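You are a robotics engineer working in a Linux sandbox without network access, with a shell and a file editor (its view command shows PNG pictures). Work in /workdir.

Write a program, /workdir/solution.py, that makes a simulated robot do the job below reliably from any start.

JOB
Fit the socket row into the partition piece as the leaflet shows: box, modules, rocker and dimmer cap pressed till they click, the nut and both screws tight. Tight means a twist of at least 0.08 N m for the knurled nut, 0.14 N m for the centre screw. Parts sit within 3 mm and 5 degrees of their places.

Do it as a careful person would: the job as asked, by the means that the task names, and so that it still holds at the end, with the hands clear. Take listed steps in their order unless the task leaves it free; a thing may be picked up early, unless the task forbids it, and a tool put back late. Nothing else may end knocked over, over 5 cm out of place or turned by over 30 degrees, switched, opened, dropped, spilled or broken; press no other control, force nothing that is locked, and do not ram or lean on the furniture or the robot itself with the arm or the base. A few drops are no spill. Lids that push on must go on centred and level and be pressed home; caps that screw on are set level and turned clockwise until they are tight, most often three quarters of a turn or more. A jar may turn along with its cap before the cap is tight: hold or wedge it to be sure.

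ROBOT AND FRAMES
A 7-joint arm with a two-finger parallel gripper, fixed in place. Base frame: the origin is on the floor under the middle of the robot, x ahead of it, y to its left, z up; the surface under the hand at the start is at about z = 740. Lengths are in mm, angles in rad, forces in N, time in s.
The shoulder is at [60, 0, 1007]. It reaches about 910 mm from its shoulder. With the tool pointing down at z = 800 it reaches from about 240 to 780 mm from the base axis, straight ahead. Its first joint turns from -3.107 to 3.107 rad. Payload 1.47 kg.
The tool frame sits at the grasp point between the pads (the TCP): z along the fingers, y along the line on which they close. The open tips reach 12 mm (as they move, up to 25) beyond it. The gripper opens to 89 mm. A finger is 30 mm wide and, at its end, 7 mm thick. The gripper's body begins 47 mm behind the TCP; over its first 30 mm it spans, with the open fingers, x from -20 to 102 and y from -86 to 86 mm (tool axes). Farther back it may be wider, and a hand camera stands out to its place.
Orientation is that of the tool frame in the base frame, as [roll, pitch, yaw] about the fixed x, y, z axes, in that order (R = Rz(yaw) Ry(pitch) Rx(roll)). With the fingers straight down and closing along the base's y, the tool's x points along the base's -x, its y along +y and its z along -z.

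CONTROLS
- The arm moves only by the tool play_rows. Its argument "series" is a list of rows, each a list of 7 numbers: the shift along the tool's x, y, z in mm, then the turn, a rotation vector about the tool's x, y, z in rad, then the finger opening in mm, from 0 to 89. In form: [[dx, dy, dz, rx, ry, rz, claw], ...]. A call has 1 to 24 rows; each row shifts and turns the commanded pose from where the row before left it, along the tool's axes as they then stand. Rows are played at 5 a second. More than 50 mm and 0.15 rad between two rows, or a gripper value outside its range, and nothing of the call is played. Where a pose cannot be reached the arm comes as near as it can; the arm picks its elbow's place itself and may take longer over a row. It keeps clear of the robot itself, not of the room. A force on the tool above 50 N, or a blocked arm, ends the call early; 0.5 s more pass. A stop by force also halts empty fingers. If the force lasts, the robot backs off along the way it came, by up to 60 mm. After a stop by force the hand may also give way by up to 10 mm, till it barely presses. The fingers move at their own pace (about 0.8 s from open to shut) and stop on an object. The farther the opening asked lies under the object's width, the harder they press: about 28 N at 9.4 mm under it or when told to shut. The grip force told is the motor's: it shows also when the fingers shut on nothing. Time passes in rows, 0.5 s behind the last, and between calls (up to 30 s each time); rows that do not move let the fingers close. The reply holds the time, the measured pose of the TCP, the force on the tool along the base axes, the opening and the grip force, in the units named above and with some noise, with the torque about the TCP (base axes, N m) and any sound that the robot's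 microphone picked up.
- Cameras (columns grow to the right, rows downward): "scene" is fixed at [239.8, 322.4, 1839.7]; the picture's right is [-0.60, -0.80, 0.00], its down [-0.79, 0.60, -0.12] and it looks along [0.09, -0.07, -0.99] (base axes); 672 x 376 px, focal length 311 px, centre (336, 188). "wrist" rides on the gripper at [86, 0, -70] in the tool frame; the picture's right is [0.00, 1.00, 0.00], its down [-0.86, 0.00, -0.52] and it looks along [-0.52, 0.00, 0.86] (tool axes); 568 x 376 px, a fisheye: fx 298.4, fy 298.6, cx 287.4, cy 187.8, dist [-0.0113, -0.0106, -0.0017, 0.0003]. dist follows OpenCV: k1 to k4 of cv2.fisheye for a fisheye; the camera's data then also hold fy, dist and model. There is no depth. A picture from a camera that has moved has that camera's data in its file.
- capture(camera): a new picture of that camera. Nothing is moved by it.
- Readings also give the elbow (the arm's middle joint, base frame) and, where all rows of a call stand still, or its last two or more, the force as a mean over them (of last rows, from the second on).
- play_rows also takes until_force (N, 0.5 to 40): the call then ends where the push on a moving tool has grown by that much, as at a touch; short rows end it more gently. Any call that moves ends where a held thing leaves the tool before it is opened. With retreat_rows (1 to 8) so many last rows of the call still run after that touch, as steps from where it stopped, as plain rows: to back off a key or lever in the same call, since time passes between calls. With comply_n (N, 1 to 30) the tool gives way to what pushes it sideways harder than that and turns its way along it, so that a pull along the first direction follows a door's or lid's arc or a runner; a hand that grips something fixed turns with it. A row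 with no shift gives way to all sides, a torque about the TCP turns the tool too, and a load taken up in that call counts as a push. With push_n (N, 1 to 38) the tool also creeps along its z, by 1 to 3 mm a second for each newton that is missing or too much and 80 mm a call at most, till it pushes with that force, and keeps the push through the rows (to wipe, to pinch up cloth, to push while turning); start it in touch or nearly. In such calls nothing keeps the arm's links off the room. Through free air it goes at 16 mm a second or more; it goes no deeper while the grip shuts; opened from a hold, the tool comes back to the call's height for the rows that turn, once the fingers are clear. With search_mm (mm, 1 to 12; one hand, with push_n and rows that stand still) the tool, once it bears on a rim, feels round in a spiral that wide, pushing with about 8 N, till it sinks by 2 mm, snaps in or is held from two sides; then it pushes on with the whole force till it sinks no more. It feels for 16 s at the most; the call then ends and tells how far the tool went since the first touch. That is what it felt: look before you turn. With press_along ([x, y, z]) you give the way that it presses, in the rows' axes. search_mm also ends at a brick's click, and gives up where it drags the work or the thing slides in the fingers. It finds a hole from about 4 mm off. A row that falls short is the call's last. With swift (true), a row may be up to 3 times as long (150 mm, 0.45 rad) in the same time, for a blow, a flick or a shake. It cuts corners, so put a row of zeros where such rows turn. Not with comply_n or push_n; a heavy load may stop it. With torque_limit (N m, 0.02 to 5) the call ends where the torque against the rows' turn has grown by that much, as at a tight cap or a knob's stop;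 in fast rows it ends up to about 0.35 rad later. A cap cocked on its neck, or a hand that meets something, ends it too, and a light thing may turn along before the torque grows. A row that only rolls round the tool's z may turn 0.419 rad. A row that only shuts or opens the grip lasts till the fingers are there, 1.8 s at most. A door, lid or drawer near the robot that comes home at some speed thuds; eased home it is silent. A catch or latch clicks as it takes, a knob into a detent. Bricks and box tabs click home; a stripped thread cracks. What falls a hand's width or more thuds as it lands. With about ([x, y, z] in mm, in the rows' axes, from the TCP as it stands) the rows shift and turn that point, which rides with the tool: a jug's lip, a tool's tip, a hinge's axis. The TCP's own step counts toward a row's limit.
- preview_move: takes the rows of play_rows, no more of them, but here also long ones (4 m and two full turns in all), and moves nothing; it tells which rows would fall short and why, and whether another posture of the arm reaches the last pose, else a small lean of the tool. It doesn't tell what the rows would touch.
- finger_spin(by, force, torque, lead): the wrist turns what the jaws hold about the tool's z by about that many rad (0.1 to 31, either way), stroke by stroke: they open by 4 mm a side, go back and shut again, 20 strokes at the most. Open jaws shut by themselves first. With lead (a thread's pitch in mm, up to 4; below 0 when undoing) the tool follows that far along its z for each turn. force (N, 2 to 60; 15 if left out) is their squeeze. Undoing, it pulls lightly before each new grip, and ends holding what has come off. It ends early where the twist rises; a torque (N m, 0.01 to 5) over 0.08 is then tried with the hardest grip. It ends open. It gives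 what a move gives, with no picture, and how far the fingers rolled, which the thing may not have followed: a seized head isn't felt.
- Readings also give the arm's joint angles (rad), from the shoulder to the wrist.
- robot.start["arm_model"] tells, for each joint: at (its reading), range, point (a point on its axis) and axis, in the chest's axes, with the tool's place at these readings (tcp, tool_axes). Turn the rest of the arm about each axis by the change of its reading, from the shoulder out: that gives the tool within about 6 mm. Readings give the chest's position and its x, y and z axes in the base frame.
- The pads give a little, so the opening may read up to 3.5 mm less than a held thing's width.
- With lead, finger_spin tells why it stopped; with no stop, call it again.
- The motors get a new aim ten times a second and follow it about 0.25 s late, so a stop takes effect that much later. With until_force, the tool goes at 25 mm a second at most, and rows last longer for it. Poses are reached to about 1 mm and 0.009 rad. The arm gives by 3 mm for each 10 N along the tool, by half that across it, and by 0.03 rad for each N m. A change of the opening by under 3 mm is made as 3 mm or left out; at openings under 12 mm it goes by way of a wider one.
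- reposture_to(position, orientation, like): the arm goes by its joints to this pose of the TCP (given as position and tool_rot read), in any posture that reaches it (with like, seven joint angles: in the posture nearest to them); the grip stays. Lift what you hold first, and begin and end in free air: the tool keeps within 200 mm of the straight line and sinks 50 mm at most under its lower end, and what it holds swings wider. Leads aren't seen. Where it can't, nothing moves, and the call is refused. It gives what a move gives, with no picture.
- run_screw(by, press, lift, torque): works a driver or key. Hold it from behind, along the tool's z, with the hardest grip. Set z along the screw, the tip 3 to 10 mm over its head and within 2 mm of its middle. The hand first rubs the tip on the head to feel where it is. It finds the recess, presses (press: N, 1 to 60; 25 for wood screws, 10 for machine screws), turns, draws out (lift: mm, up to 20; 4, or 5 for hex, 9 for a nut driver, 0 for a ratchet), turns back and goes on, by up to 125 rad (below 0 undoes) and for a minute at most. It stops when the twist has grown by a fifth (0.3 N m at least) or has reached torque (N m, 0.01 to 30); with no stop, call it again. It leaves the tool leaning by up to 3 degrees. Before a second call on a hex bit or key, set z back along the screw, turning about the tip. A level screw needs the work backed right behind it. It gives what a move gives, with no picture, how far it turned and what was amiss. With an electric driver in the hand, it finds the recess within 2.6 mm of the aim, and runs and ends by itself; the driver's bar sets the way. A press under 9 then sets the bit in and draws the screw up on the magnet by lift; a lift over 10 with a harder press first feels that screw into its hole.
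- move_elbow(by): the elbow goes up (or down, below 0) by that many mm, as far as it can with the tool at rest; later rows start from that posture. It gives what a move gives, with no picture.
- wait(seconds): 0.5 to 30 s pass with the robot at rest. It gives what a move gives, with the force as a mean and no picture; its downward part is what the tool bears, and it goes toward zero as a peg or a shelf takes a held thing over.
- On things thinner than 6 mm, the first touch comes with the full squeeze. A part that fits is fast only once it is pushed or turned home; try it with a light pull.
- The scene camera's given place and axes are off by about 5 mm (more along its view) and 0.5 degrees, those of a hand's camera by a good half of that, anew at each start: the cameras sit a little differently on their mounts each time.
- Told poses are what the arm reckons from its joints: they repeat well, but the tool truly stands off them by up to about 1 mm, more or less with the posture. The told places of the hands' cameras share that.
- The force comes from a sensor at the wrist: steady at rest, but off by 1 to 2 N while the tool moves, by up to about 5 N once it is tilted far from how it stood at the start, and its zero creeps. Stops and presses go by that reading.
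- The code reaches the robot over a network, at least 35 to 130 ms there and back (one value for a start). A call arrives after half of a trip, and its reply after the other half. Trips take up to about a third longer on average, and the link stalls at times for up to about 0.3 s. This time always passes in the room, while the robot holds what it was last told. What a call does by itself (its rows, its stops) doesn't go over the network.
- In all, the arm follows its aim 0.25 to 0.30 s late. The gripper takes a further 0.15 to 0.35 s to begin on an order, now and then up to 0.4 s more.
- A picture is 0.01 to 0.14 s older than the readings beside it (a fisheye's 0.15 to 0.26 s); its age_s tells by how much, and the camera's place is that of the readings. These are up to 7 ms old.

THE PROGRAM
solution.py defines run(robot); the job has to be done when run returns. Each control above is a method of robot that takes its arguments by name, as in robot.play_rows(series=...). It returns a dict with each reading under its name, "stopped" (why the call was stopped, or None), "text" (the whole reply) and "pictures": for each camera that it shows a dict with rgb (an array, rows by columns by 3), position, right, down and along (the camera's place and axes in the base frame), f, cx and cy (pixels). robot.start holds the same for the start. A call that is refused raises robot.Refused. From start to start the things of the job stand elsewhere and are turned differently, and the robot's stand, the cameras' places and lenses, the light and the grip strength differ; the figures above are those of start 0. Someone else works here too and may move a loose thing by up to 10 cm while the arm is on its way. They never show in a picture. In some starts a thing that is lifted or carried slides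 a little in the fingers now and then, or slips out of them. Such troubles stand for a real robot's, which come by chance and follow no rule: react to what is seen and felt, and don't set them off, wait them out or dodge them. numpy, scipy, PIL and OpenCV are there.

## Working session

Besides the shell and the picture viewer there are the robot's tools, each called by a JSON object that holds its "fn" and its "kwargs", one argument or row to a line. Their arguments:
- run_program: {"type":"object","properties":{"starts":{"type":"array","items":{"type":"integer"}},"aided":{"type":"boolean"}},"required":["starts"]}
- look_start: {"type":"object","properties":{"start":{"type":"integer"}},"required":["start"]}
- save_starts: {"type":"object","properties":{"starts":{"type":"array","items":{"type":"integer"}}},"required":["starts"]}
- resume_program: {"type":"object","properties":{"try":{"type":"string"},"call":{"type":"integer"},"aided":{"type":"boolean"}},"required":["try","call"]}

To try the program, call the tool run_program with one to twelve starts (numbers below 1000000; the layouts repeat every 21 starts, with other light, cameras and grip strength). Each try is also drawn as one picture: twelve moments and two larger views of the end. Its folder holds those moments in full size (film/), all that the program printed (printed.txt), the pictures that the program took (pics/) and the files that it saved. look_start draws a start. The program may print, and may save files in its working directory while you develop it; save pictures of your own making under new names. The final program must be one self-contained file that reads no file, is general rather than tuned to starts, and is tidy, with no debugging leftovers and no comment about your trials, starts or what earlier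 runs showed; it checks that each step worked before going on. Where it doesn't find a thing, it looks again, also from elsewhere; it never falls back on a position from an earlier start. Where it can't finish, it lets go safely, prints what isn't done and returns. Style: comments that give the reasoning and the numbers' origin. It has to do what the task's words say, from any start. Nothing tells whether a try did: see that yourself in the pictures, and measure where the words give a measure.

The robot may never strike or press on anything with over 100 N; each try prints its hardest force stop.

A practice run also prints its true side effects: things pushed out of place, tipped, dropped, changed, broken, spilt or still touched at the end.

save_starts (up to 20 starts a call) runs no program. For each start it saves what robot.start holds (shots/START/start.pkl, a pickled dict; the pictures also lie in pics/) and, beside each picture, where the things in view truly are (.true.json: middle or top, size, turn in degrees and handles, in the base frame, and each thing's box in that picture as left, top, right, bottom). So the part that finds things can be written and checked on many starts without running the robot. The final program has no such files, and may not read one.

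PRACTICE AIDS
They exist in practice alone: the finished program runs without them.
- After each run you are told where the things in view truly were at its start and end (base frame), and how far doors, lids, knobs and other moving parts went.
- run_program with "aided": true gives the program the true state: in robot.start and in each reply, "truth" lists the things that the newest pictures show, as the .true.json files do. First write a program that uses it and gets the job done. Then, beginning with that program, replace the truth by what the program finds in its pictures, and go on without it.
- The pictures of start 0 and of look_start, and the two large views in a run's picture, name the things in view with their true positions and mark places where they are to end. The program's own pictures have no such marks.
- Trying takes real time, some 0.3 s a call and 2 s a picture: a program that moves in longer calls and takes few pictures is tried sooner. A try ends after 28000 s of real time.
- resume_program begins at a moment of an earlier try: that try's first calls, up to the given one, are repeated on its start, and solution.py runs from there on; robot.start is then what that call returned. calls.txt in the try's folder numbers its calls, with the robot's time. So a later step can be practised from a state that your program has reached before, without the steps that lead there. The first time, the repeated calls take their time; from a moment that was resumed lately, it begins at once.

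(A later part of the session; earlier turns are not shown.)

```bash
cd /workdir && ls && wc -l src/*.py dev/*.py && cat build.sh tr.sh && cat src/a_arm.py
```

```text
build.sh
dev
mont.py
pics
runs
shots
solution.py
src
start0
tr.sh
truth.py
v
   252 src/a_arm.py
   208 src/b_shapes.py
   167 src/c_vision.py
    56 src/d_screw.py
   127 src/d_survey.py
   228 src/e_bench.py
   193 src/f_hand.py
   221 src/h_job.py
    30 dev/aid.py
    33 dev/ba.py
    92 dev/base.py
     7 dev/c1.py
    10 dev/c10.py
    22 dev/c11.py
     9 dev/c12.py
    10 dev/c13.py
    12 dev/c14.py
    12 dev/c15.py
    18 dev/c16.py
    14 dev/c17.py
    20 dev/c18.py
    13 dev/c19.py
    10 dev/c2.py
     3 dev/c3.py
    12 dev/c4.py
    12 dev/c5.py
    14 dev/c6.py
     9 dev/c7.py
    10 dev/c8.py
    13 dev/c9.py
    26 dev/h2.py
    12 dev/lib.py
    24 dev/m1.py
    32 dev/m2.py
    11 dev/m3.py
    36 dev/m4.py
    19 dev/m5.py
     8 dev/m6.py
    13 dev/m7.py
     9 dev/m8.py
    12 dev/m9.py
    39 dev/meas.py
    11 dev/sum18.py
    29 dev/sv.py
    18 dev/t1.py
    37 dev/t2.py
    12 dev/t3.py
    16 dev/t4.py
    24 dev/t5.py
     5 dev/t6.py
    16 dev/t7.py
    36 dev/trace.py
    81 dev/vis.py
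  2363 total
#!/bin/bash
# build.sh main.py : development build with tracing
cd /workdir; cat src/[a-y]_*.py dev/trace.py dev/aid.py "$@" > solution.py
#!/bin/bash
cut -c1-${2:-170} /workdir/runs/$1*/trace.txt | grep -E '^[^ ]|heard|stopped in row [0-9]+: [^Fi]|finger_spin' | sed 's/j3 [-0-9.]*//'
import cv2
import numpy as np
from scipy.fft import fft2, ifft2
from scipy.optimize import minimize
from scipy.spatial.transform import Rotation

UP = np.array([0., 0., 1.])
DEG = np.pi / 180


class Trouble(Exception):
    """A step did not work; whoever catches it tries again or gives up."""


# ---------------------------------------------------------------- poses (4 x 4 matrices, mm)

def pose(p=(0, 0, 0), turn=(0, 0, 0)):
    T = np.eye(4)
    T[:3, :3] = cv2.Rodrigues(np.asarray(turn, float))[0]
    T[:3, 3] = p
    return T


def flat(x, y, z, yaw=0.):
    return pose((x, y, z), (0, 0, yaw))


def inv(T):
    out = np.eye(4)
    out[:3, :3] = T[:3, :3].T
    out[:3, 3] = -T[:3, :3].T @ T[:3, 3]
    return out


def apply(T, points):
    return np.asarray(points, float) @ T[:3, :3].T + T[:3, 3]


def turn_of(T):
    return Rotation.from_matrix(T[:3, :3]).as_rotvec()


def yaw_of(T):
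    return np.arctan2(T[1, 0], T[0, 0])


def lean_of(T):
    """Angle between a pose's z and the vertical, up or down."""
    return np.arccos(min(1., abs(T[2, 2])))


def raised(T, dz):
    return pose((0, 0, dz)) @ T


def wrap(angle, period=2 * np.pi):
    return (angle + period / 2) % period - period / 2


def norm(v):
    return float(np.linalg.norm(v))


def between(A, B, share):
    T = A @ pose(turn=turn_of(inv(A) @ B) * share)
    T[:3, 3] = A[:3, 3] + (B[:3, 3] - A[:3, 3]) * share
    return T


# A level pose times DOWN is the tool pointing down, its camera on the pose's +x side.
DOWN = pose(turn=(np.pi, 0, 0))


def tip(opening):
    """How far the fingertips reach beyond the TCP: they swing on links of 55 mm, which
    stand straight at an opening of 19 mm (measured by touching the bench)."""
    return 25.3 - 55 + np.sqrt(55 ** 2 - (opening / 2 - 9.5) ** 2)


# ---------------------------------------------------------------- the arm

SPRING = 1.85     # N for each mm that the commanded pose lies under a tool that bears on something


class Chain:
    """The arm's kinematics, from the model that the robot tells at the start."""

    def __init__(self, start):
        model = start["arm_model"]
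        chest = np.eye(4)
        chest[:3, :3] = np.array(start["chest axes"]).T
        chest[:3, 3] = start["chest position"]
        self.at, self.range = np.array(model["at"]), np.array(model["range"])
        self.points = apply(chest, model["point"])
        self.axes = np.array(model["axis"]) @ chest[:3, :3].T
        self.axes /= np.linalg.norm(self.axes, axis=1)[:, None]
        self.tool = chest @ pose(model["tcp"], Rotation.from_matrix(np.array(model["tool_axes"]).T).as_rotvec())
        self.shoulder = self.points[0]

    def forward(self, q):
        """The tool's pose, and a point on each joint's axis and that axis."""
        R, t, points, axes = np.eye(3), np.zeros(3), [], []
        for point, axis, angle in zip(self.points, self.axes, q - self.at):
            points.append(R @ point + t)
            axes.append(R @ axis)
            R = R @ cv2.Rodrigues(axis * angle)[0]
            t = points[-1] - R @ point
        T = np.eye(4)
        T[:3, :3], T[:3, 3] = R, t
        return T @ self.tool, np.array(points), np.array(axes)

    def polar(self, T):
        x, y = T[:2, 3] - self.shoulder[:2]
        return np.hypot(x, y), np.arctan2(y, x)

    def solve(self, T, near=None):
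        """Joints for a pose with the elbow on top (third joint at 0), or None. Margins are
        kept to the joints' ends and to the stretched arm, where it would follow badly."""
        bearing = self.polar(T)[1]
        heading = np.arctan2(T[0, 1], -T[1, 1])
        q = np.array([bearing, 0.3, 0, 1.6, 0, 1.2, wrap(bearing - heading)] if near is None else near, float)
        q[2] = 0
        free = [0, 1, 3, 4, 5, 6]
        for _ in range(30):
            now, points, axes = self.forward(q)
            error = np.r_[(T[:3, 3] - now[:3, 3]) / 300, now[:3, :3] @ turn_of(inv(now) @ T)]
            if np.abs(error).max() < 1e-3:
                q[6] = wrap(q[6])
                inside = np.all((q > self.range[:, 0] + 0.12) & (q < self.range[:, 1] - 0.12))
                return q if inside and q[3] > 0.72 else None
            J = np.c_[np.cross(axes, now[:3, 3] - points) / 300, axes].T[:, free]
            step = J.T @ np.linalg.solve(J @ J.T + 1e-3 * np.eye(6), error)
            q[free] += step * min(1, 0.5 / np.abs(step).max())
        return None


class Arm:
    """Turns poses into rows. Rows count from the commanded pose, so that one is tracked."""

    def __init__(self, robot):
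        self.robot, self.chain = robot, Chain(robot.start)
        self.reply, self.heard, self.slipped = robot.start, "", False
        self.aim, self.opening = self.pose, 89.

    @property
    def pose(self):
        return pose(self.reply["position"], Rotation.from_euler("xyz", self.reply["tool_rot"]).as_rotvec())

    @property
    def joints(self):
        return np.array(self.reply["joint angles"])

    @property
    def width(self):
        return self.reply["width"]

    @property
    def force(self):
        return np.array(self.reply["contact_force"])

    def call(self, control, **arguments):
        try:
            self.reply = getattr(self.robot, control)(**arguments)
        except self.robot.Refused as refusal:
            raise Trouble(f"{control} was refused: {refusal}")
        self.heard += self.reply["text"]
        trace(self, control, arguments)
        if "left the tool" in (self.reply["stopped"] or ""):
            self.slipped = True
            raise Trouble("a thing slipped out of the fingers")
        return self.reply["stopped"]

    def resync(self):
        """After a stop the commanded pose is where the tool got to. Its turn is kept unless
        that changed, since the readings' turn is coarser than the tracked one."""
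        turned = norm(turn_of(inv(self.aim) @ self.pose)) > 0.03
        self.aim = self.pose if turned else pose(self.reply["position"], turn_of(self.aim))

    def play(self, poses, still=0, **options):
        """Go through the poses, then stand for some rows. Gives the reason of a stop, if any."""
        poses = list(poses)
        poses += [poses[-1] if poses else self.aim] * still
        for first in range(0, len(poses), 24):
            rows = []
            for T in poses[first:first + 24]:
                step = inv(self.aim) @ T
                rows.append([float(v) for v in (*step[:3, 3], *turn_of(step), self.opening)])
                self.aim = T
            stopped = self.call("play_rows", series=rows, **options)
            if "out of reach" in self.reply["text"]:
                self.resync()
                raise Trouble("the arm fell short of a pose")
            if stopped or (norm(self.force) < 3 and norm(self.aim[:3, 3] - self.reply["position"]) > 2.5):
                self.resync()
            if stopped:
                return stopped
        return None

    def line(self, T, step=40., still=0, **options):
        move = inv(self.aim) @ T
        count = int(max(1, np.ceil(norm(move[:3, 3]) / step), np.ceil(norm(turn_of(move)) / 0.13)))
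        return self.play([between(self.aim, T, (i + 1) / count) for i in range(count)], still, **options)

    def lift(self, by, step=40., **options):
        return self.line(raised(self.aim, by), step, **options)

    def shift(self, by, step=40., **options):
        return self.line(pose(by) @ self.aim, step, **options)

    def press(self, most, until=None, rest=0.):
        """Push straight down with up to most N, in steps, till a word is heard. The arm is a
        spring of 1.85 N/mm that would push the tool outward by half as much, so the aim is
        drawn inward and follows the sideways force. Gives whether the word came."""
        bearing = self.chain.polar(self.aim)[1]
        inward = -0.13 * np.array([np.cos(bearing), np.sin(bearing)])
        self.heard = ""
        for _ in range(12):
            push = self.force[2] - rest
            if push > most - 1.5 or (until and until in self.heard):
                break
            depth = min(5, (most - push) / 2)
            if self.shift((*(inward * depth * (push > 3) + 0.12 * self.force[:2]), -depth), step=3, still=1):
                break
        self.deepest = self.pose
        self.relax(rest)
        return bool(until) and until in self.heard

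    def push(self, force, rows, rest, **options):
        """Let the robot itself keep up a downward push. It does not tell how deep it leaves the
        commanded pose, so that is reckoned from the load."""
        self.play([], still=rows, push_n=force, press_along=[float(v) for v in -self.aim[2, :3]], **options)
        self.aim = pose(self.pose[:3, 3] - (self.force[2] - rest) / SPRING * UP, turn_of(self.aim))

    def relax(self, rest=0.):
        """Take the aim back to where the tool stands, so that it bears on nothing."""
        for _ in range(3):
            if abs(self.force[2] - rest) < 3 and norm(self.force[:2]) < 3:
                break
            self.shift(np.array(self.reply["position"]) - self.aim[:3, 3] + 0.1 * (self.force - rest * UP), step=8, still=1)

    def grip(self, opening):
        self.opening = float(np.clip(opening, 0, 89))
        return self.play([], still=3)

    def swing(self, T, joints):
        """Go to a pose by the joints, which also brings the elbow back on top."""
        self.call("reposture_to", position=[float(v) for v in T[:3, 3]], like=[float(v) for v in joints],
                  orientation=[float(v) for v in Rotation.from_matrix(T[:3, :3]).as_euler("xyz")])
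        self.aim = T
        if self.reply["stopped"]:
            self.resync()
            raise Trouble("the arm was stopped on its way")
```

```bash
cd /workdir && cat src/b_shapes.py src/c_vision.py
```

```text
# ---------------------------------------------------------------- shapes
# Sizes were measured in close pictures. A part's frame has its origin under its middle and
# its x along the row. An edge sample is: point, tangent, and the depth of the face under the
# edge, given below 0 where the edge is rounded and shows only as an outline.

def stroke(a, b, count, drop=0.):
    a, b = np.array(a, float), np.array(b, float)
    share = 0.06 + 0.88 * (np.arange(count)[:, None] + 0.5) / count
    return np.c_[a + (b - a) * share, np.tile((b - a) / norm(b - a), (count, 1)), np.full(count, drop)]


def rectangle(length, width, z, x=0., y=0., drop=0., pitch=3.):
    corners = [(x + i * length / 2, y + j * width / 2, z) for i, j in ((-1, -1), (1, -1), (1, 1), (-1, 1))]
    return np.vstack([stroke(corners[i], corners[(i + 1) % 4], max(2, int((length, width)[i % 2] / pitch)), drop)
                      for i in range(4)])


def circle(diameter, z, x=0., y=0., drop=0.):
    a = np.linspace(0, 2 * np.pi, max(10, int(diameter * 1.3)), endpoint=False)
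    return np.c_[x + diameter / 2 * np.cos(a), y + diameter / 2 * np.sin(a), 0 * a + z,
                 -np.sin(a), np.cos(a), 0 * a, 0 * a + drop]


def hole(edges):
    """Outlines run with the material on their left, so a hole's runs the other way round."""
    return edges * (1, 1, 1, -1, -1, -1, 1)


def apply_edges(T, edges):
    return np.c_[apply(T, edges[:, :3]), edges[:, 3:6] @ T[:3, :3].T, edges[:, 6]]


def block(length, width, low, high, x=0., y=0.):
    """A solid is the matrix that takes the cube from -1 to 1 to it, so poses move it."""
    return pose((x, y, (low + high) / 2)) @ np.diag([length / 2, width / 2, (high - low) / 2, 1])


def beam(a, b, half):
    """A solid round the line from a to b."""
    solid = pose((a + b) / 2, Rotation.align_vectors([b - a], [UP])[0].as_rotvec())
    return solid @ np.diag([half, half, norm(b - a) / 2 + half / 2, 1])


def clearance(A, B, enough=40.):
    """The least gap between two sets of solids, by separating axes; below 0 they overlap."""
    apart = A[:, None, :3, 3] - B[None, :, :3, 3]
    size = [np.linalg.norm(S[:, :3, :3], axis=(1, 2)) for S in (A, B)]
    i, j = np.nonzero(np.linalg.norm(apart, axis=2) < size[0][:, None] + size[1] + enough)
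    if not len(i):
        return enough
    a, b = A[i, :3, :3].swapaxes(1, 2), B[j, :3, :3].swapaxes(1, 2)
    axes = np.concatenate([a, b, np.cross(a[:, :, None], b[:, None]).reshape(-1, 9, 3)], 1)
    axes /= np.linalg.norm(axes, axis=2, keepdims=True) + 1e-9
    spans = np.abs(axes @ np.concatenate([a, b], 1).swapaxes(1, 2)).sum(2)
    gaps = np.abs((axes * apart[i, j, None]).sum(2)) - spans
    return min(enough, np.where(spans > 1e-3, gaps, -1e3).max(1).min())


def lowest(solids):
    return (solids[:, 2, 3] - np.abs(solids[:, 2, :3]).sum(1)).min()


def hidden(eye, points, solids, grow=0.):
    """Which points have a solid between them and the eye."""
    if not len(solids):
        return np.zeros(len(points), bool)
    half = np.linalg.norm(solids[:, :3, :3], axis=1)[:, None]
    axes = solids[:, :3, :3] / half
    start = (eye - solids[:, None, :3, 3]) @ axes
    ray = (points - eye) @ axes + 1e-9
    a, b = (-half - grow - start) / ray, (half + grow - start) / ray
    enter, leave = np.minimum(a, b).max(2), np.maximum(a, b).min(2)
    return ((enter < leave) & (leave > 0) & (enter < 1)).any(0)


def spots(xs, ys, z):
    return np.array([(x, y, z) for x in xs for y in ys], float)


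class Shape:
    """tone is the colour at the points of face, as tone() gives it. marks are dark points that
    tell a square part from itself turned by a quarter. slack is how many pixels an edge may be
    off: more on a bevel, which shows now one border, now the other."""

    def __init__(self, edges, solids, tone, face, marks=None, slack=0.8, turn=(0, 180)):
        self.edges, self.solids, self.tone, self.face = np.vstack(edges), np.array(solids), np.array(tone), face
        self.marks, self.slack, self.turn = marks, slack, turn
        self.height = (self.solids[:, 2, 3] + np.abs(self.solids[:, 2, :3]).sum(1)).max()


PITCH = 71.                                  # from one place of the row to the next
PLACES = (np.arange(4) - 1.5) * PITCH
BOARD = 62.5                                 # the partition's top over the bench
SLOT = (282., 68.2)                          # its opening
PLATE, BLOCK_TOP, BLOCK = 28., 38., 46.      # a module's plate, and the block that stands on it
RIM = 45.                                    # the box's rim over its bottom
FRAME_TOP, LEDGE = 12., 7.                   # the frame's face, and the ledge that bears the covers
COVER, COVER_FLOOR = 55., 9.                 # a cover's side, and the floor that bears its screw
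LEANING = pose(turn=(57 * DEG, 0, 0))        # the leaflet's slope
BIT, DRIVER = 6., 225.6                      # the driver's tip and top over the bench when it is in its block
HEAD, SHANK, SCREW = 9., 10.5, 15.           # a screw: width of the head, length under it and in all
# A screw's frame is that of one lying on head and tip, with the head over the origin and the
# tip toward -x. This is where its tip then is, with z up its axis.
SCREW_TIP = pose((0, 0, 4.8), (0, 76.5 * DEG, 0)) @ pose((0, 0, -12.5))
WHITE, RED = (-0.12, 0.27, 0.39), (0.87, 0.2, -0.7)


def module(tone, *edges, extra=()):
    return Shape([rectangle(70, 70, PLATE), rectangle(BLOCK, BLOCK, PLATE), rectangle(42, 42, BLOCK_TOP, drop=-10),
                  rectangle(5, 5, PLATE, y=30), rectangle(5, 5, PLATE, y=-30), *edges],
                 [block(70, 70, PLATE - 1.5, PLATE), block(BLOCK, BLOCK, 0, PLATE + 6), block(42, 42, PLATE, BLOCK_TOP), *extra],
                 tone, spots((-15, 15), (-15, 15), BLOCK_TOP), spots((-1, 1), (-31, -29, 29, 31), PLATE))


def corners(z, out=19):
    return spots((-out, out), (-out, out), z)


SHAPES = {
    "partition": Shape(
        [rectangle(340, 150, BOARD, drop=12, pitch=6), hole(rectangle(*SLOT, BOARD, drop=12, pitch=6))]
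        + [circle(7.3, BOARD, x, y) for x in (-150, 0, 150) for y in (-60, 60)],
        [block(340, 41, BOARD - 12.5, BOARD, y=s * 54.6) for s in (-1, 1)]
        + [block(29, 150, BOARD - 12.5, BOARD, x=s * 155.5) for s in (-1, 1)]
        + [block(340, 34, 0, BOARD - 12.5, y=s * 57) for s in (-1, 1)],
        (-0.34, 0.19, 0.24), spots((-100, -50, 50, 100), (-55, 55), BOARD)),
    # The leaflet leans back from its front edge, which is its origin; the slab stands for its prop too.
    "leaflet": Shape(
        [apply_edges(LEANING, stroke(a, b, count)) for a, b, count in
         (((-210, 0, 0), (210, 0, 0), 30), ((210, 0, 0), (210, 30, 0), 15), ((-210, 30, 0), (-210, 0, 0), 15))],
        [LEANING @ block(420, 316, -60, 0, y=158), block(420, 90, 0, 160, y=150)],
        (-0.08, 0.2, 0), apply(LEANING, spots(range(-190, 191, 20), (8, 30, 60), 0)), slack=1.5, turn=(-35, 35)),
    # The driver as it stands in its block: the cross on its top and the black pads on two sides.
    "driver": Shape(
        [rectangle(12, 2.7, DRIVER, pitch=1.5), rectangle(2.7, 12, DRIVER, pitch=1.5)]
        + [apply_edges(pose((0, s * 21.5, 163.7), (np.pi / 2, 0, 0)), rectangle(25.9, 64, 0, pitch=2)) for s in (-1, 1)],
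        [block(42, 42, 120, DRIVER), block(26, 26, 92, 120), block(6, 6, BIT, 92)], RED, corners(DRIVER, 11)),
    # The block is as brown as the bench, so it is told by the driver that stands in it.
    "tool block": Shape(
        [rectangle(70, 105, 70), rectangle(12, 2.7, DRIVER, pitch=1), rectangle(2.7, 12, DRIVER, pitch=1)],
        [block(70, 105, 0, 70)], RED, corners(DRIVER, 11), slack=1.5),
    "box": Shape(
        [rectangle(286.6, 73.2, RIM, pitch=4), rectangle(276.4, 62.8, RIM, pitch=4)]
        + [circle(20, 3, x) for x in PLACES],
        [block(286, 5, 0, RIM, y=s * 34) for s in (-1, 1)] + [block(5, 73, 0, RIM, x=s * 140.7) for s in (-1, 1)]
        + [block(280, 66, 0, 2)] + [block(2, 64, 0, RIM - 3, x=x) for x in (-PITCH, 0, PITCH)]
        + [block(7, 7, 0, RIM + 1, x, s * 30) for x in PLACES for s in (-1, 1)],
        (0.77, -0.5, -0.87), spots(np.r_[PLACES - 18, PLACES + 18], (-12, 12), 3)),
    "frame": Shape(
        [rectangle(292.4, 79.4, FRAME_TOP, drop=-12, pitch=4)] + [rectangle(47, 47, LEDGE, x, pitch=4) for x in PLACES]
        + [hole(rectangle(56, 56, FRAME_TOP, x, drop=5, pitch=4)) for x in PLACES],
        [block(294, 12.5, 0, FRAME_TOP, y=s * 34.25) for s in (-1, 1)]
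        + [block(15, 81, 0, FRAME_TOP, x=x) for x in (-PITCH, 0, PITCH)]
        + [block(12.5, 81, 0, FRAME_TOP, x=s * 140.75) for s in (-1, 1)]
        + [block(280, 5, 0, LEDGE, y=s * 26) for s in (-1, 1)] + [block(24, 56, 0, LEDGE, x=x) for x in (-PITCH, 0, PITCH)]
        + [block(5, 56, 0, LEDGE, x=s * 132.5) for s in (-1, 1)],
        WHITE, spots((-PITCH, 0, PITCH), (-20, 0, 20), FRAME_TOP)),
    "dimmer module": module((-0.8, -0.3, -0.1), extra=[block(10, 10, BLOCK_TOP, 60)]),
    "data module": module((-0.6, 0.9, -0.55), rectangle(5, 5, BLOCK_TOP), rectangle(12, 12, BLOCK_TOP, 14),
                          rectangle(12, 12, BLOCK_TOP, -14)),
    "power module": module((-0.11, 0.27, -0.8), rectangle(5, 5, BLOCK_TOP), circle(6, BLOCK_TOP, 9.5),
                           circle(6, BLOCK_TOP, -9.5)),
    "switch module": module((-0.13, 0.28, -0.08), rectangle(14, 24, BLOCK_TOP)),
    "socket cover": Shape(
        [rectangle(COVER, COVER, 15, drop=15), hole(circle(38.1, 15, drop=6)), circle(5.3, COVER_FLOOR),
         circle(5, COVER_FLOOR, 9.5), circle(5, COVER_FLOOR, -9.5)],
        [block(COVER, COVER, 0, COVER_FLOOR)] + [block(COVER, 8, 0, 15, y=s * 23.5) for s in (-1, 1)]
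        + [block(8, COVER, 0, 15, x=s * 23.5) for s in (-1, 1)],
        RED, corners(15, 21), spots((-10, -9, 9, 10), (-0.5, 0.5), COVER_FLOOR)),
    "data cover": Shape(
        [rectangle(16.8, 53.8, 14, s * 18.3, drop=5) for s in (-1, 1)]
        + [rectangle(12, 12, 14, s * 18, pitch=2) for s in (-1, 1)] + [circle(5.3, COVER_FLOOR)],
        [block(COVER, COVER, 0, COVER_FLOOR)] + [block(17.5, COVER, 0, 14, s * 18.75) for s in (-1, 1)],
        (-0.24, 0.43, 0.13), corners(14), spots((-20, -16, 16, 20), (-2, 2), 14)),
    "dimmer cover": Shape([rectangle(COVER, COVER, 9, drop=9), circle(10.6, 9)], [block(COVER, COVER, 0, 9)],
                          WHITE, corners(9), turn=(0, 90)),
    "rocker": Shape([rectangle(54, 54, 13.2, drop=13)], [block(54, 54, 0, 13.2)], (-0.13, 0.29, 0.1), corners(13.2),
                    spots((-21, -16, -11, 11, 16, 21), np.arange(-2, 2.1, 0.5), 13.2), slack=2.),
    # The cap is black but for the disc on its top; of its outline only the foot is sharp.
    "cap": Shape([circle(25.8, 22), circle(35.7, 20.5, drop=-20), circle(36.4, 0)],
                 [flat(0, 0, 0, a * DEG) @ block(35, 9.4, 0, 20.5) for a in range(0, 180, 30)] + [block(18, 18, 0, 22)],
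                 (-0.03, 0.1, -0.7), circle(31, 22)[:, :3], slack=1.2, turn=(0, 0)),
    "nut": Shape([circle(21, 9, drop=9), circle(12, 9)], [block(21, 21, 0, 9)], (0.05, -0.3, -0.1), circle(16.5, 9)[:, :3], turn=(0, 0)),
    # A hand screwdriver and a wooden strip with two holes are only in the way.
    "hand driver": Shape([rectangle(62, 32, 22, x=-57), rectangle(90, 5.4, 15, x=50, pitch=5)],
                         [block(106, 34, 0, 22, x=-53), block(100, 6, 0, 15, x=50)],
                         (-0.08, 0.23, -0.7), spots((-75, -60, -45), (-4, 4), 28), slack=2.5, turn=(0, 360)),
    "strip": Shape([rectangle(22, 90, 14), circle(5.4, 14, y=22.5), circle(5.4, 14, y=-22.5)], [block(22, 90, 0, 14)],
                   (0.07, -0.13, 0.05), spots((-4, 4), (-34, 0, 34), 14), slack=1.5),
    "screw": Shape([circle(HEAD, 0)], [SCREW_TIP @ block(4.5, 4.5, 0, SHANK), SCREW_TIP @ block(HEAD, HEAD, SHANK, SCREW)],
                   None, None),
}


def fingers(opening):
    """The fingers in the tool's frame. Their outline was felt against an edge: 7 mm thick at
    the tip, 14 up to 40 mm from it, then widening to the knuckle."""
    end = tip(opening)
    steps = (7, 0, 10), (14, 10, 40), (19, 40, 46), (26, 46, 52), (43, 52, 75)
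    return np.array([block(30, thick, end - far, end - near, y=side * (opening + thick) / 2)
                     for side in (-1, 1) for thick, near, far in steps])


def hand_body(opening):
    """The gripper's body, its camera and the wrist's last link, as the task gives them."""
    return np.array([block(40, opening + 84, -77, -47), block(82, 50, -110, -47, x=61), block(90, 100, -250, -77)])


# ---------------------------------------------------------------- pictures

class View:
    """A picture and its camera. mount is the error of the told camera pose, in its own axes."""

    def __init__(self, picture, tool=None, opening=0.):
        self.data, self.tool, self.opening = picture, tool, opening
        self.rgb = cv2.GaussianBlur(picture["rgb"].astype(np.float32), (0, 0), 0.6)
        axes = np.array([picture["right"], picture["down"], picture["along"]]).T
        self.told = self.camera = pose(picture["position"], Rotation.from_matrix(axes).as_rotvec())
        self.fingers = [] if tool is None else tool @ fingers(opening)

    def mounted(self, mount):
        self.camera = self.told @ mount
        return self

    @property
    def eye(self):
        return self.camera[:3, 3]

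    def project(self, points):
        data = self.data
        x, y, z = np.moveaxis((points - self.eye) @ self.camera[:3, :3], -1, 0)
        if "dist" in data:
            radius = np.hypot(x, y) + 1e-9
            angle = np.arctan2(radius, z)
            scale = angle * np.polyval([*data["dist"][::-1], 1], angle ** 2) / radius
        else:
            scale = 1 / np.maximum(z, 1e-3)
        return np.stack([data["f"] * scale * x + data["cx"], data.get("fy", data["f"]) * scale * y + data["cy"]], -1)

    def ground(self, pixels, height):
        """The points at that height which these pixels show."""
        data = self.data
        xy = (np.asarray(pixels, float) - (data["cx"], data["cy"])) / (data["f"], data.get("fy", data["f"]))
        radius = np.linalg.norm(xy, axis=-1, keepdims=True) + 1e-9
        angle = radius if "dist" in data else np.arctan(radius)
        for _ in range(5 * ("dist" in data)):
            angle = radius / np.polyval([*data["dist"][::-1], 1], angle ** 2)
        ray = np.concatenate([xy / radius * np.sin(angle), np.cos(angle)], -1) @ self.camera[:3, :3].T
        return self.eye + ray * (height - self.eye[2]) / np.minimum(ray[..., 2:], -1e-3)

    def inside(self, pixels):
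        """Within the picture, and within the fisheye's round field, which ends at 315 px."""
        height, width = self.rgb.shape[:2]
        u, v = pixels[..., 0], pixels[..., 1]
        good = (u > 4) & (u < width - 5) & (v > 4) & (v < height - 5)
        if "dist" in self.data:
            good &= (np.hypot(u - self.data["cx"], v - self.data["cy"]) < 305) & (v < height - 16)
        return good

    def sample(self, pixels, image=None):
        pixels = pixels.astype(np.float32)
        return cv2.remap(self.rgb if image is None else image, pixels[..., 0], pixels[..., 1], cv2.INTER_CUBIC).clip(0)

    def clear(self, solids):
        """A mask of the pixels that show neither the fingers nor these solids."""
        mask = self.inside(np.moveaxis(np.indices(self.rgb.shape[:2])[::-1], 0, -1)).astype(np.float32)
        for solid in (*self.fingers, *solids):
            # A fisheye bends long edges, so long solids are drawn piece by piece.
            counts = np.ceil(np.linalg.norm(solid[:3, :3], axis=0) / 25).astype(int)
            lattice = np.stack(np.meshgrid(*(np.linspace(-1, 1, n + 1) for n in counts), indexing="ij"), -1)
            pixels = np.clip(self.project(apply(solid, lattice)), -2000, 2000).astype(np.int32)
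            for i, j, k in np.ndindex(*counts):
                cv2.fillConvexPoly(mask, cv2.convexHull(pixels[i:i + 2, j:j + 2, k:k + 2].reshape(-1, 2)), 0)
        return cv2.erode(mask, np.ones((3, 3)))

    def meter(self, partition):
        """Take the bench's colour, which is most of what lies round the partition."""
        points = apply(partition, np.mgrid[-380:400:10, -200:200:10, 0:1].reshape(3, -1).T)
        colours = self.sample(self.project(points)[None])[0, self.sees(points, partition @ SHAPES["partition"].solids)]
        self.wood = np.median(colours, 0) if len(colours) else np.ones(3)
        for _ in range(3 * (len(colours) > 20)):
            off = np.linalg.norm(tone(colours, self.wood) * (1, 1, 0.3), axis=1)
            self.wood = np.median(colours[off <= np.median(off)], 0)
        return self

    def sees(self, points, blockers=()):
        return (self.inside(self.project(points)) & ~hidden(self.eye, points, self.fingers, 1.5)
                & ~hidden(self.eye, points, blockers, 0.5))

    def edges(self, shape, T, reach, blockers):
        """Look for the shape's edges within reach pixels of where pose T puts them. Gives the
        samples that should show, the edge's pixel and normal at each, and which were found."""
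        points = apply(T, shape.edges[:, :3])
        pixels = self.project(points)
        along = self.project(points + shape.edges[:, 3:6] @ T[:3, :3].T) - pixels
        along /= np.linalg.norm(along, axis=1)[:, None] + 1e-9
        normal = along[:, ::-1] * [-1, 1]
        shown = self.sees(points, blockers) & ~hidden(self.eye, points, T @ shape.solids, -0.4)
        # A side face seen almost edge-on puts a second edge right next to the one sought.
        drop = shape.edges[:, 6]
        side = ((self.project(points - np.abs(drop[:, None]) * T[:3, 2]) - pixels) * normal).sum(1)
        shown &= np.where(drop < 0, side < -2, (side < 0.4) | (side > 3.5))
        if not shown.any():
            return shown, pixels[shown], normal[shown], shown[shown]
        pixels, along, normal = pixels[shown], along[shown], normal[shown]
        offsets = np.arange(-reach - 0.75, reach + 0.76, 0.25)
        line = pixels[:, None] + offsets[:, None] * normal[:, None]
        profile = sum(self.sample(line + k * along[:, None]) for k in (-1, 0, 1)) / 3
        slope = np.linalg.norm(profile[:, 4:] - profile[:, :-4], axis=2)
        before, here, after, offsets = slope[:, :-2], slope[:, 1:-1], slope[:, 2:], offsets[3:-3]
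        # Of the peaks the nearest fairly strong one is taken, so strength counts by its root.
        merit = ((here >= before) & (here > after)) * np.sqrt(here) * np.exp(-0.5 * (offsets / reach) ** 2)
        best = np.arange(len(pixels)), merit.argmax(1)
        a, b, c = before[best], here[best], after[best]
        offset = offsets[best[1]] + 0.125 * np.clip((a - c) / np.minimum(a - 2 * b + c, -1e-6), -1, 1)
        return shown, pixels + offset[:, None] * normal, normal, (merit[best] > 0) & (b > 4)


def settle(residuals, x, spread, pixel):
    """Robust least squares: residuals in pixels, x drawn toward 0 as far as spread says."""
    for _ in range(4):
        r = residuals(x)
        J = np.stack([(residuals(x + step) - r) / 1e-3 for step in np.diag(spread * 1e-3)], 1)
        # Neighbouring samples share their errors, so four of them count as one.
        weight = 0.25 / (pixel ** 2 + r ** 2)
        x = x - spread * np.linalg.solve(J.T @ (J * weight[:, None]) + np.eye(len(x)), J.T @ (weight * r) + x / spread)
    return x


# How far a pose may be from its guess: x, y, z in mm and turns about them in rad.
LYING = np.array([15, 15, 0.7, 0.002, 0.002, 0.3])
LOOSE = np.array([4, 4, 4, 0.08, 0.08, 0.08])
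# Between the pads, in the tool's frame: as it was gripped, and after it has slid.
GRIPPED = np.array([1.5, 1.5, 0.4, 0.003, 0.005, 0.008])
SLID = np.array([2, 1, 3, 0.005, 0.05, 0.008])
MOUNT = np.array([2.5, 2.5, 5, 0.005, 0.005, 0.005])


class Fit:
    """The pose that lays a shape's edges on those of the pictures. With mount (the guess and
    its spread) the camera's mount is fitted along with it. share is the part of the edges that
    should show and were found within a pixel."""

    def __init__(self, shape, guess, views, spread=LYING, reach=6., blockers=(), mount=None, about=None):
        about = guess @ pose((0, 0, shape.height)) if about is None else about

        def place(x):
            if mount:
                self.mount = mount[0] @ pose(x[6:9], x[9:])
                for view in views:
                    view.mounted(self.mount)
            return about @ pose(x[:3], x[3:6]) @ inv(about) @ guess

        def residuals(x):
            points = apply(place(x), shape.edges[:, :3])
            return np.concatenate([((view.project(points[shown][found]) - pixels[found]) * normal[found]).sum(1)
                                   for view, (shown, pixels, normal, found) in zip(views, seen)])

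        spread = np.r_[spread, mount[1] if mount else []]
        if shape.turn == (0, 0) and spread[5] > 0.1:
            spread[5] = 1e-4        # a round part shows no turn
        x = np.zeros(len(spread))
        for reach in (reach, max(2., reach * 0.7), max(2., reach * 0.45), 2., 1.5):
            seen = [view.edges(shape, place(x), reach, blockers) for view in views]
            x = settle(residuals, x, spread, reach / 5)
        r = np.abs(residuals(x))
        self.pose, self.count = place(x), sum(shown.sum() for shown, *_ in seen)
        self.share = (r < shape.slack).sum() / max(self.count, 1)
        self.miss = np.median(r) if len(r) else 9.
        trace_fit(self, shape, views, seen)

    def good(self, share=0.6):
        return self.count >= 20 and self.share >= share
```

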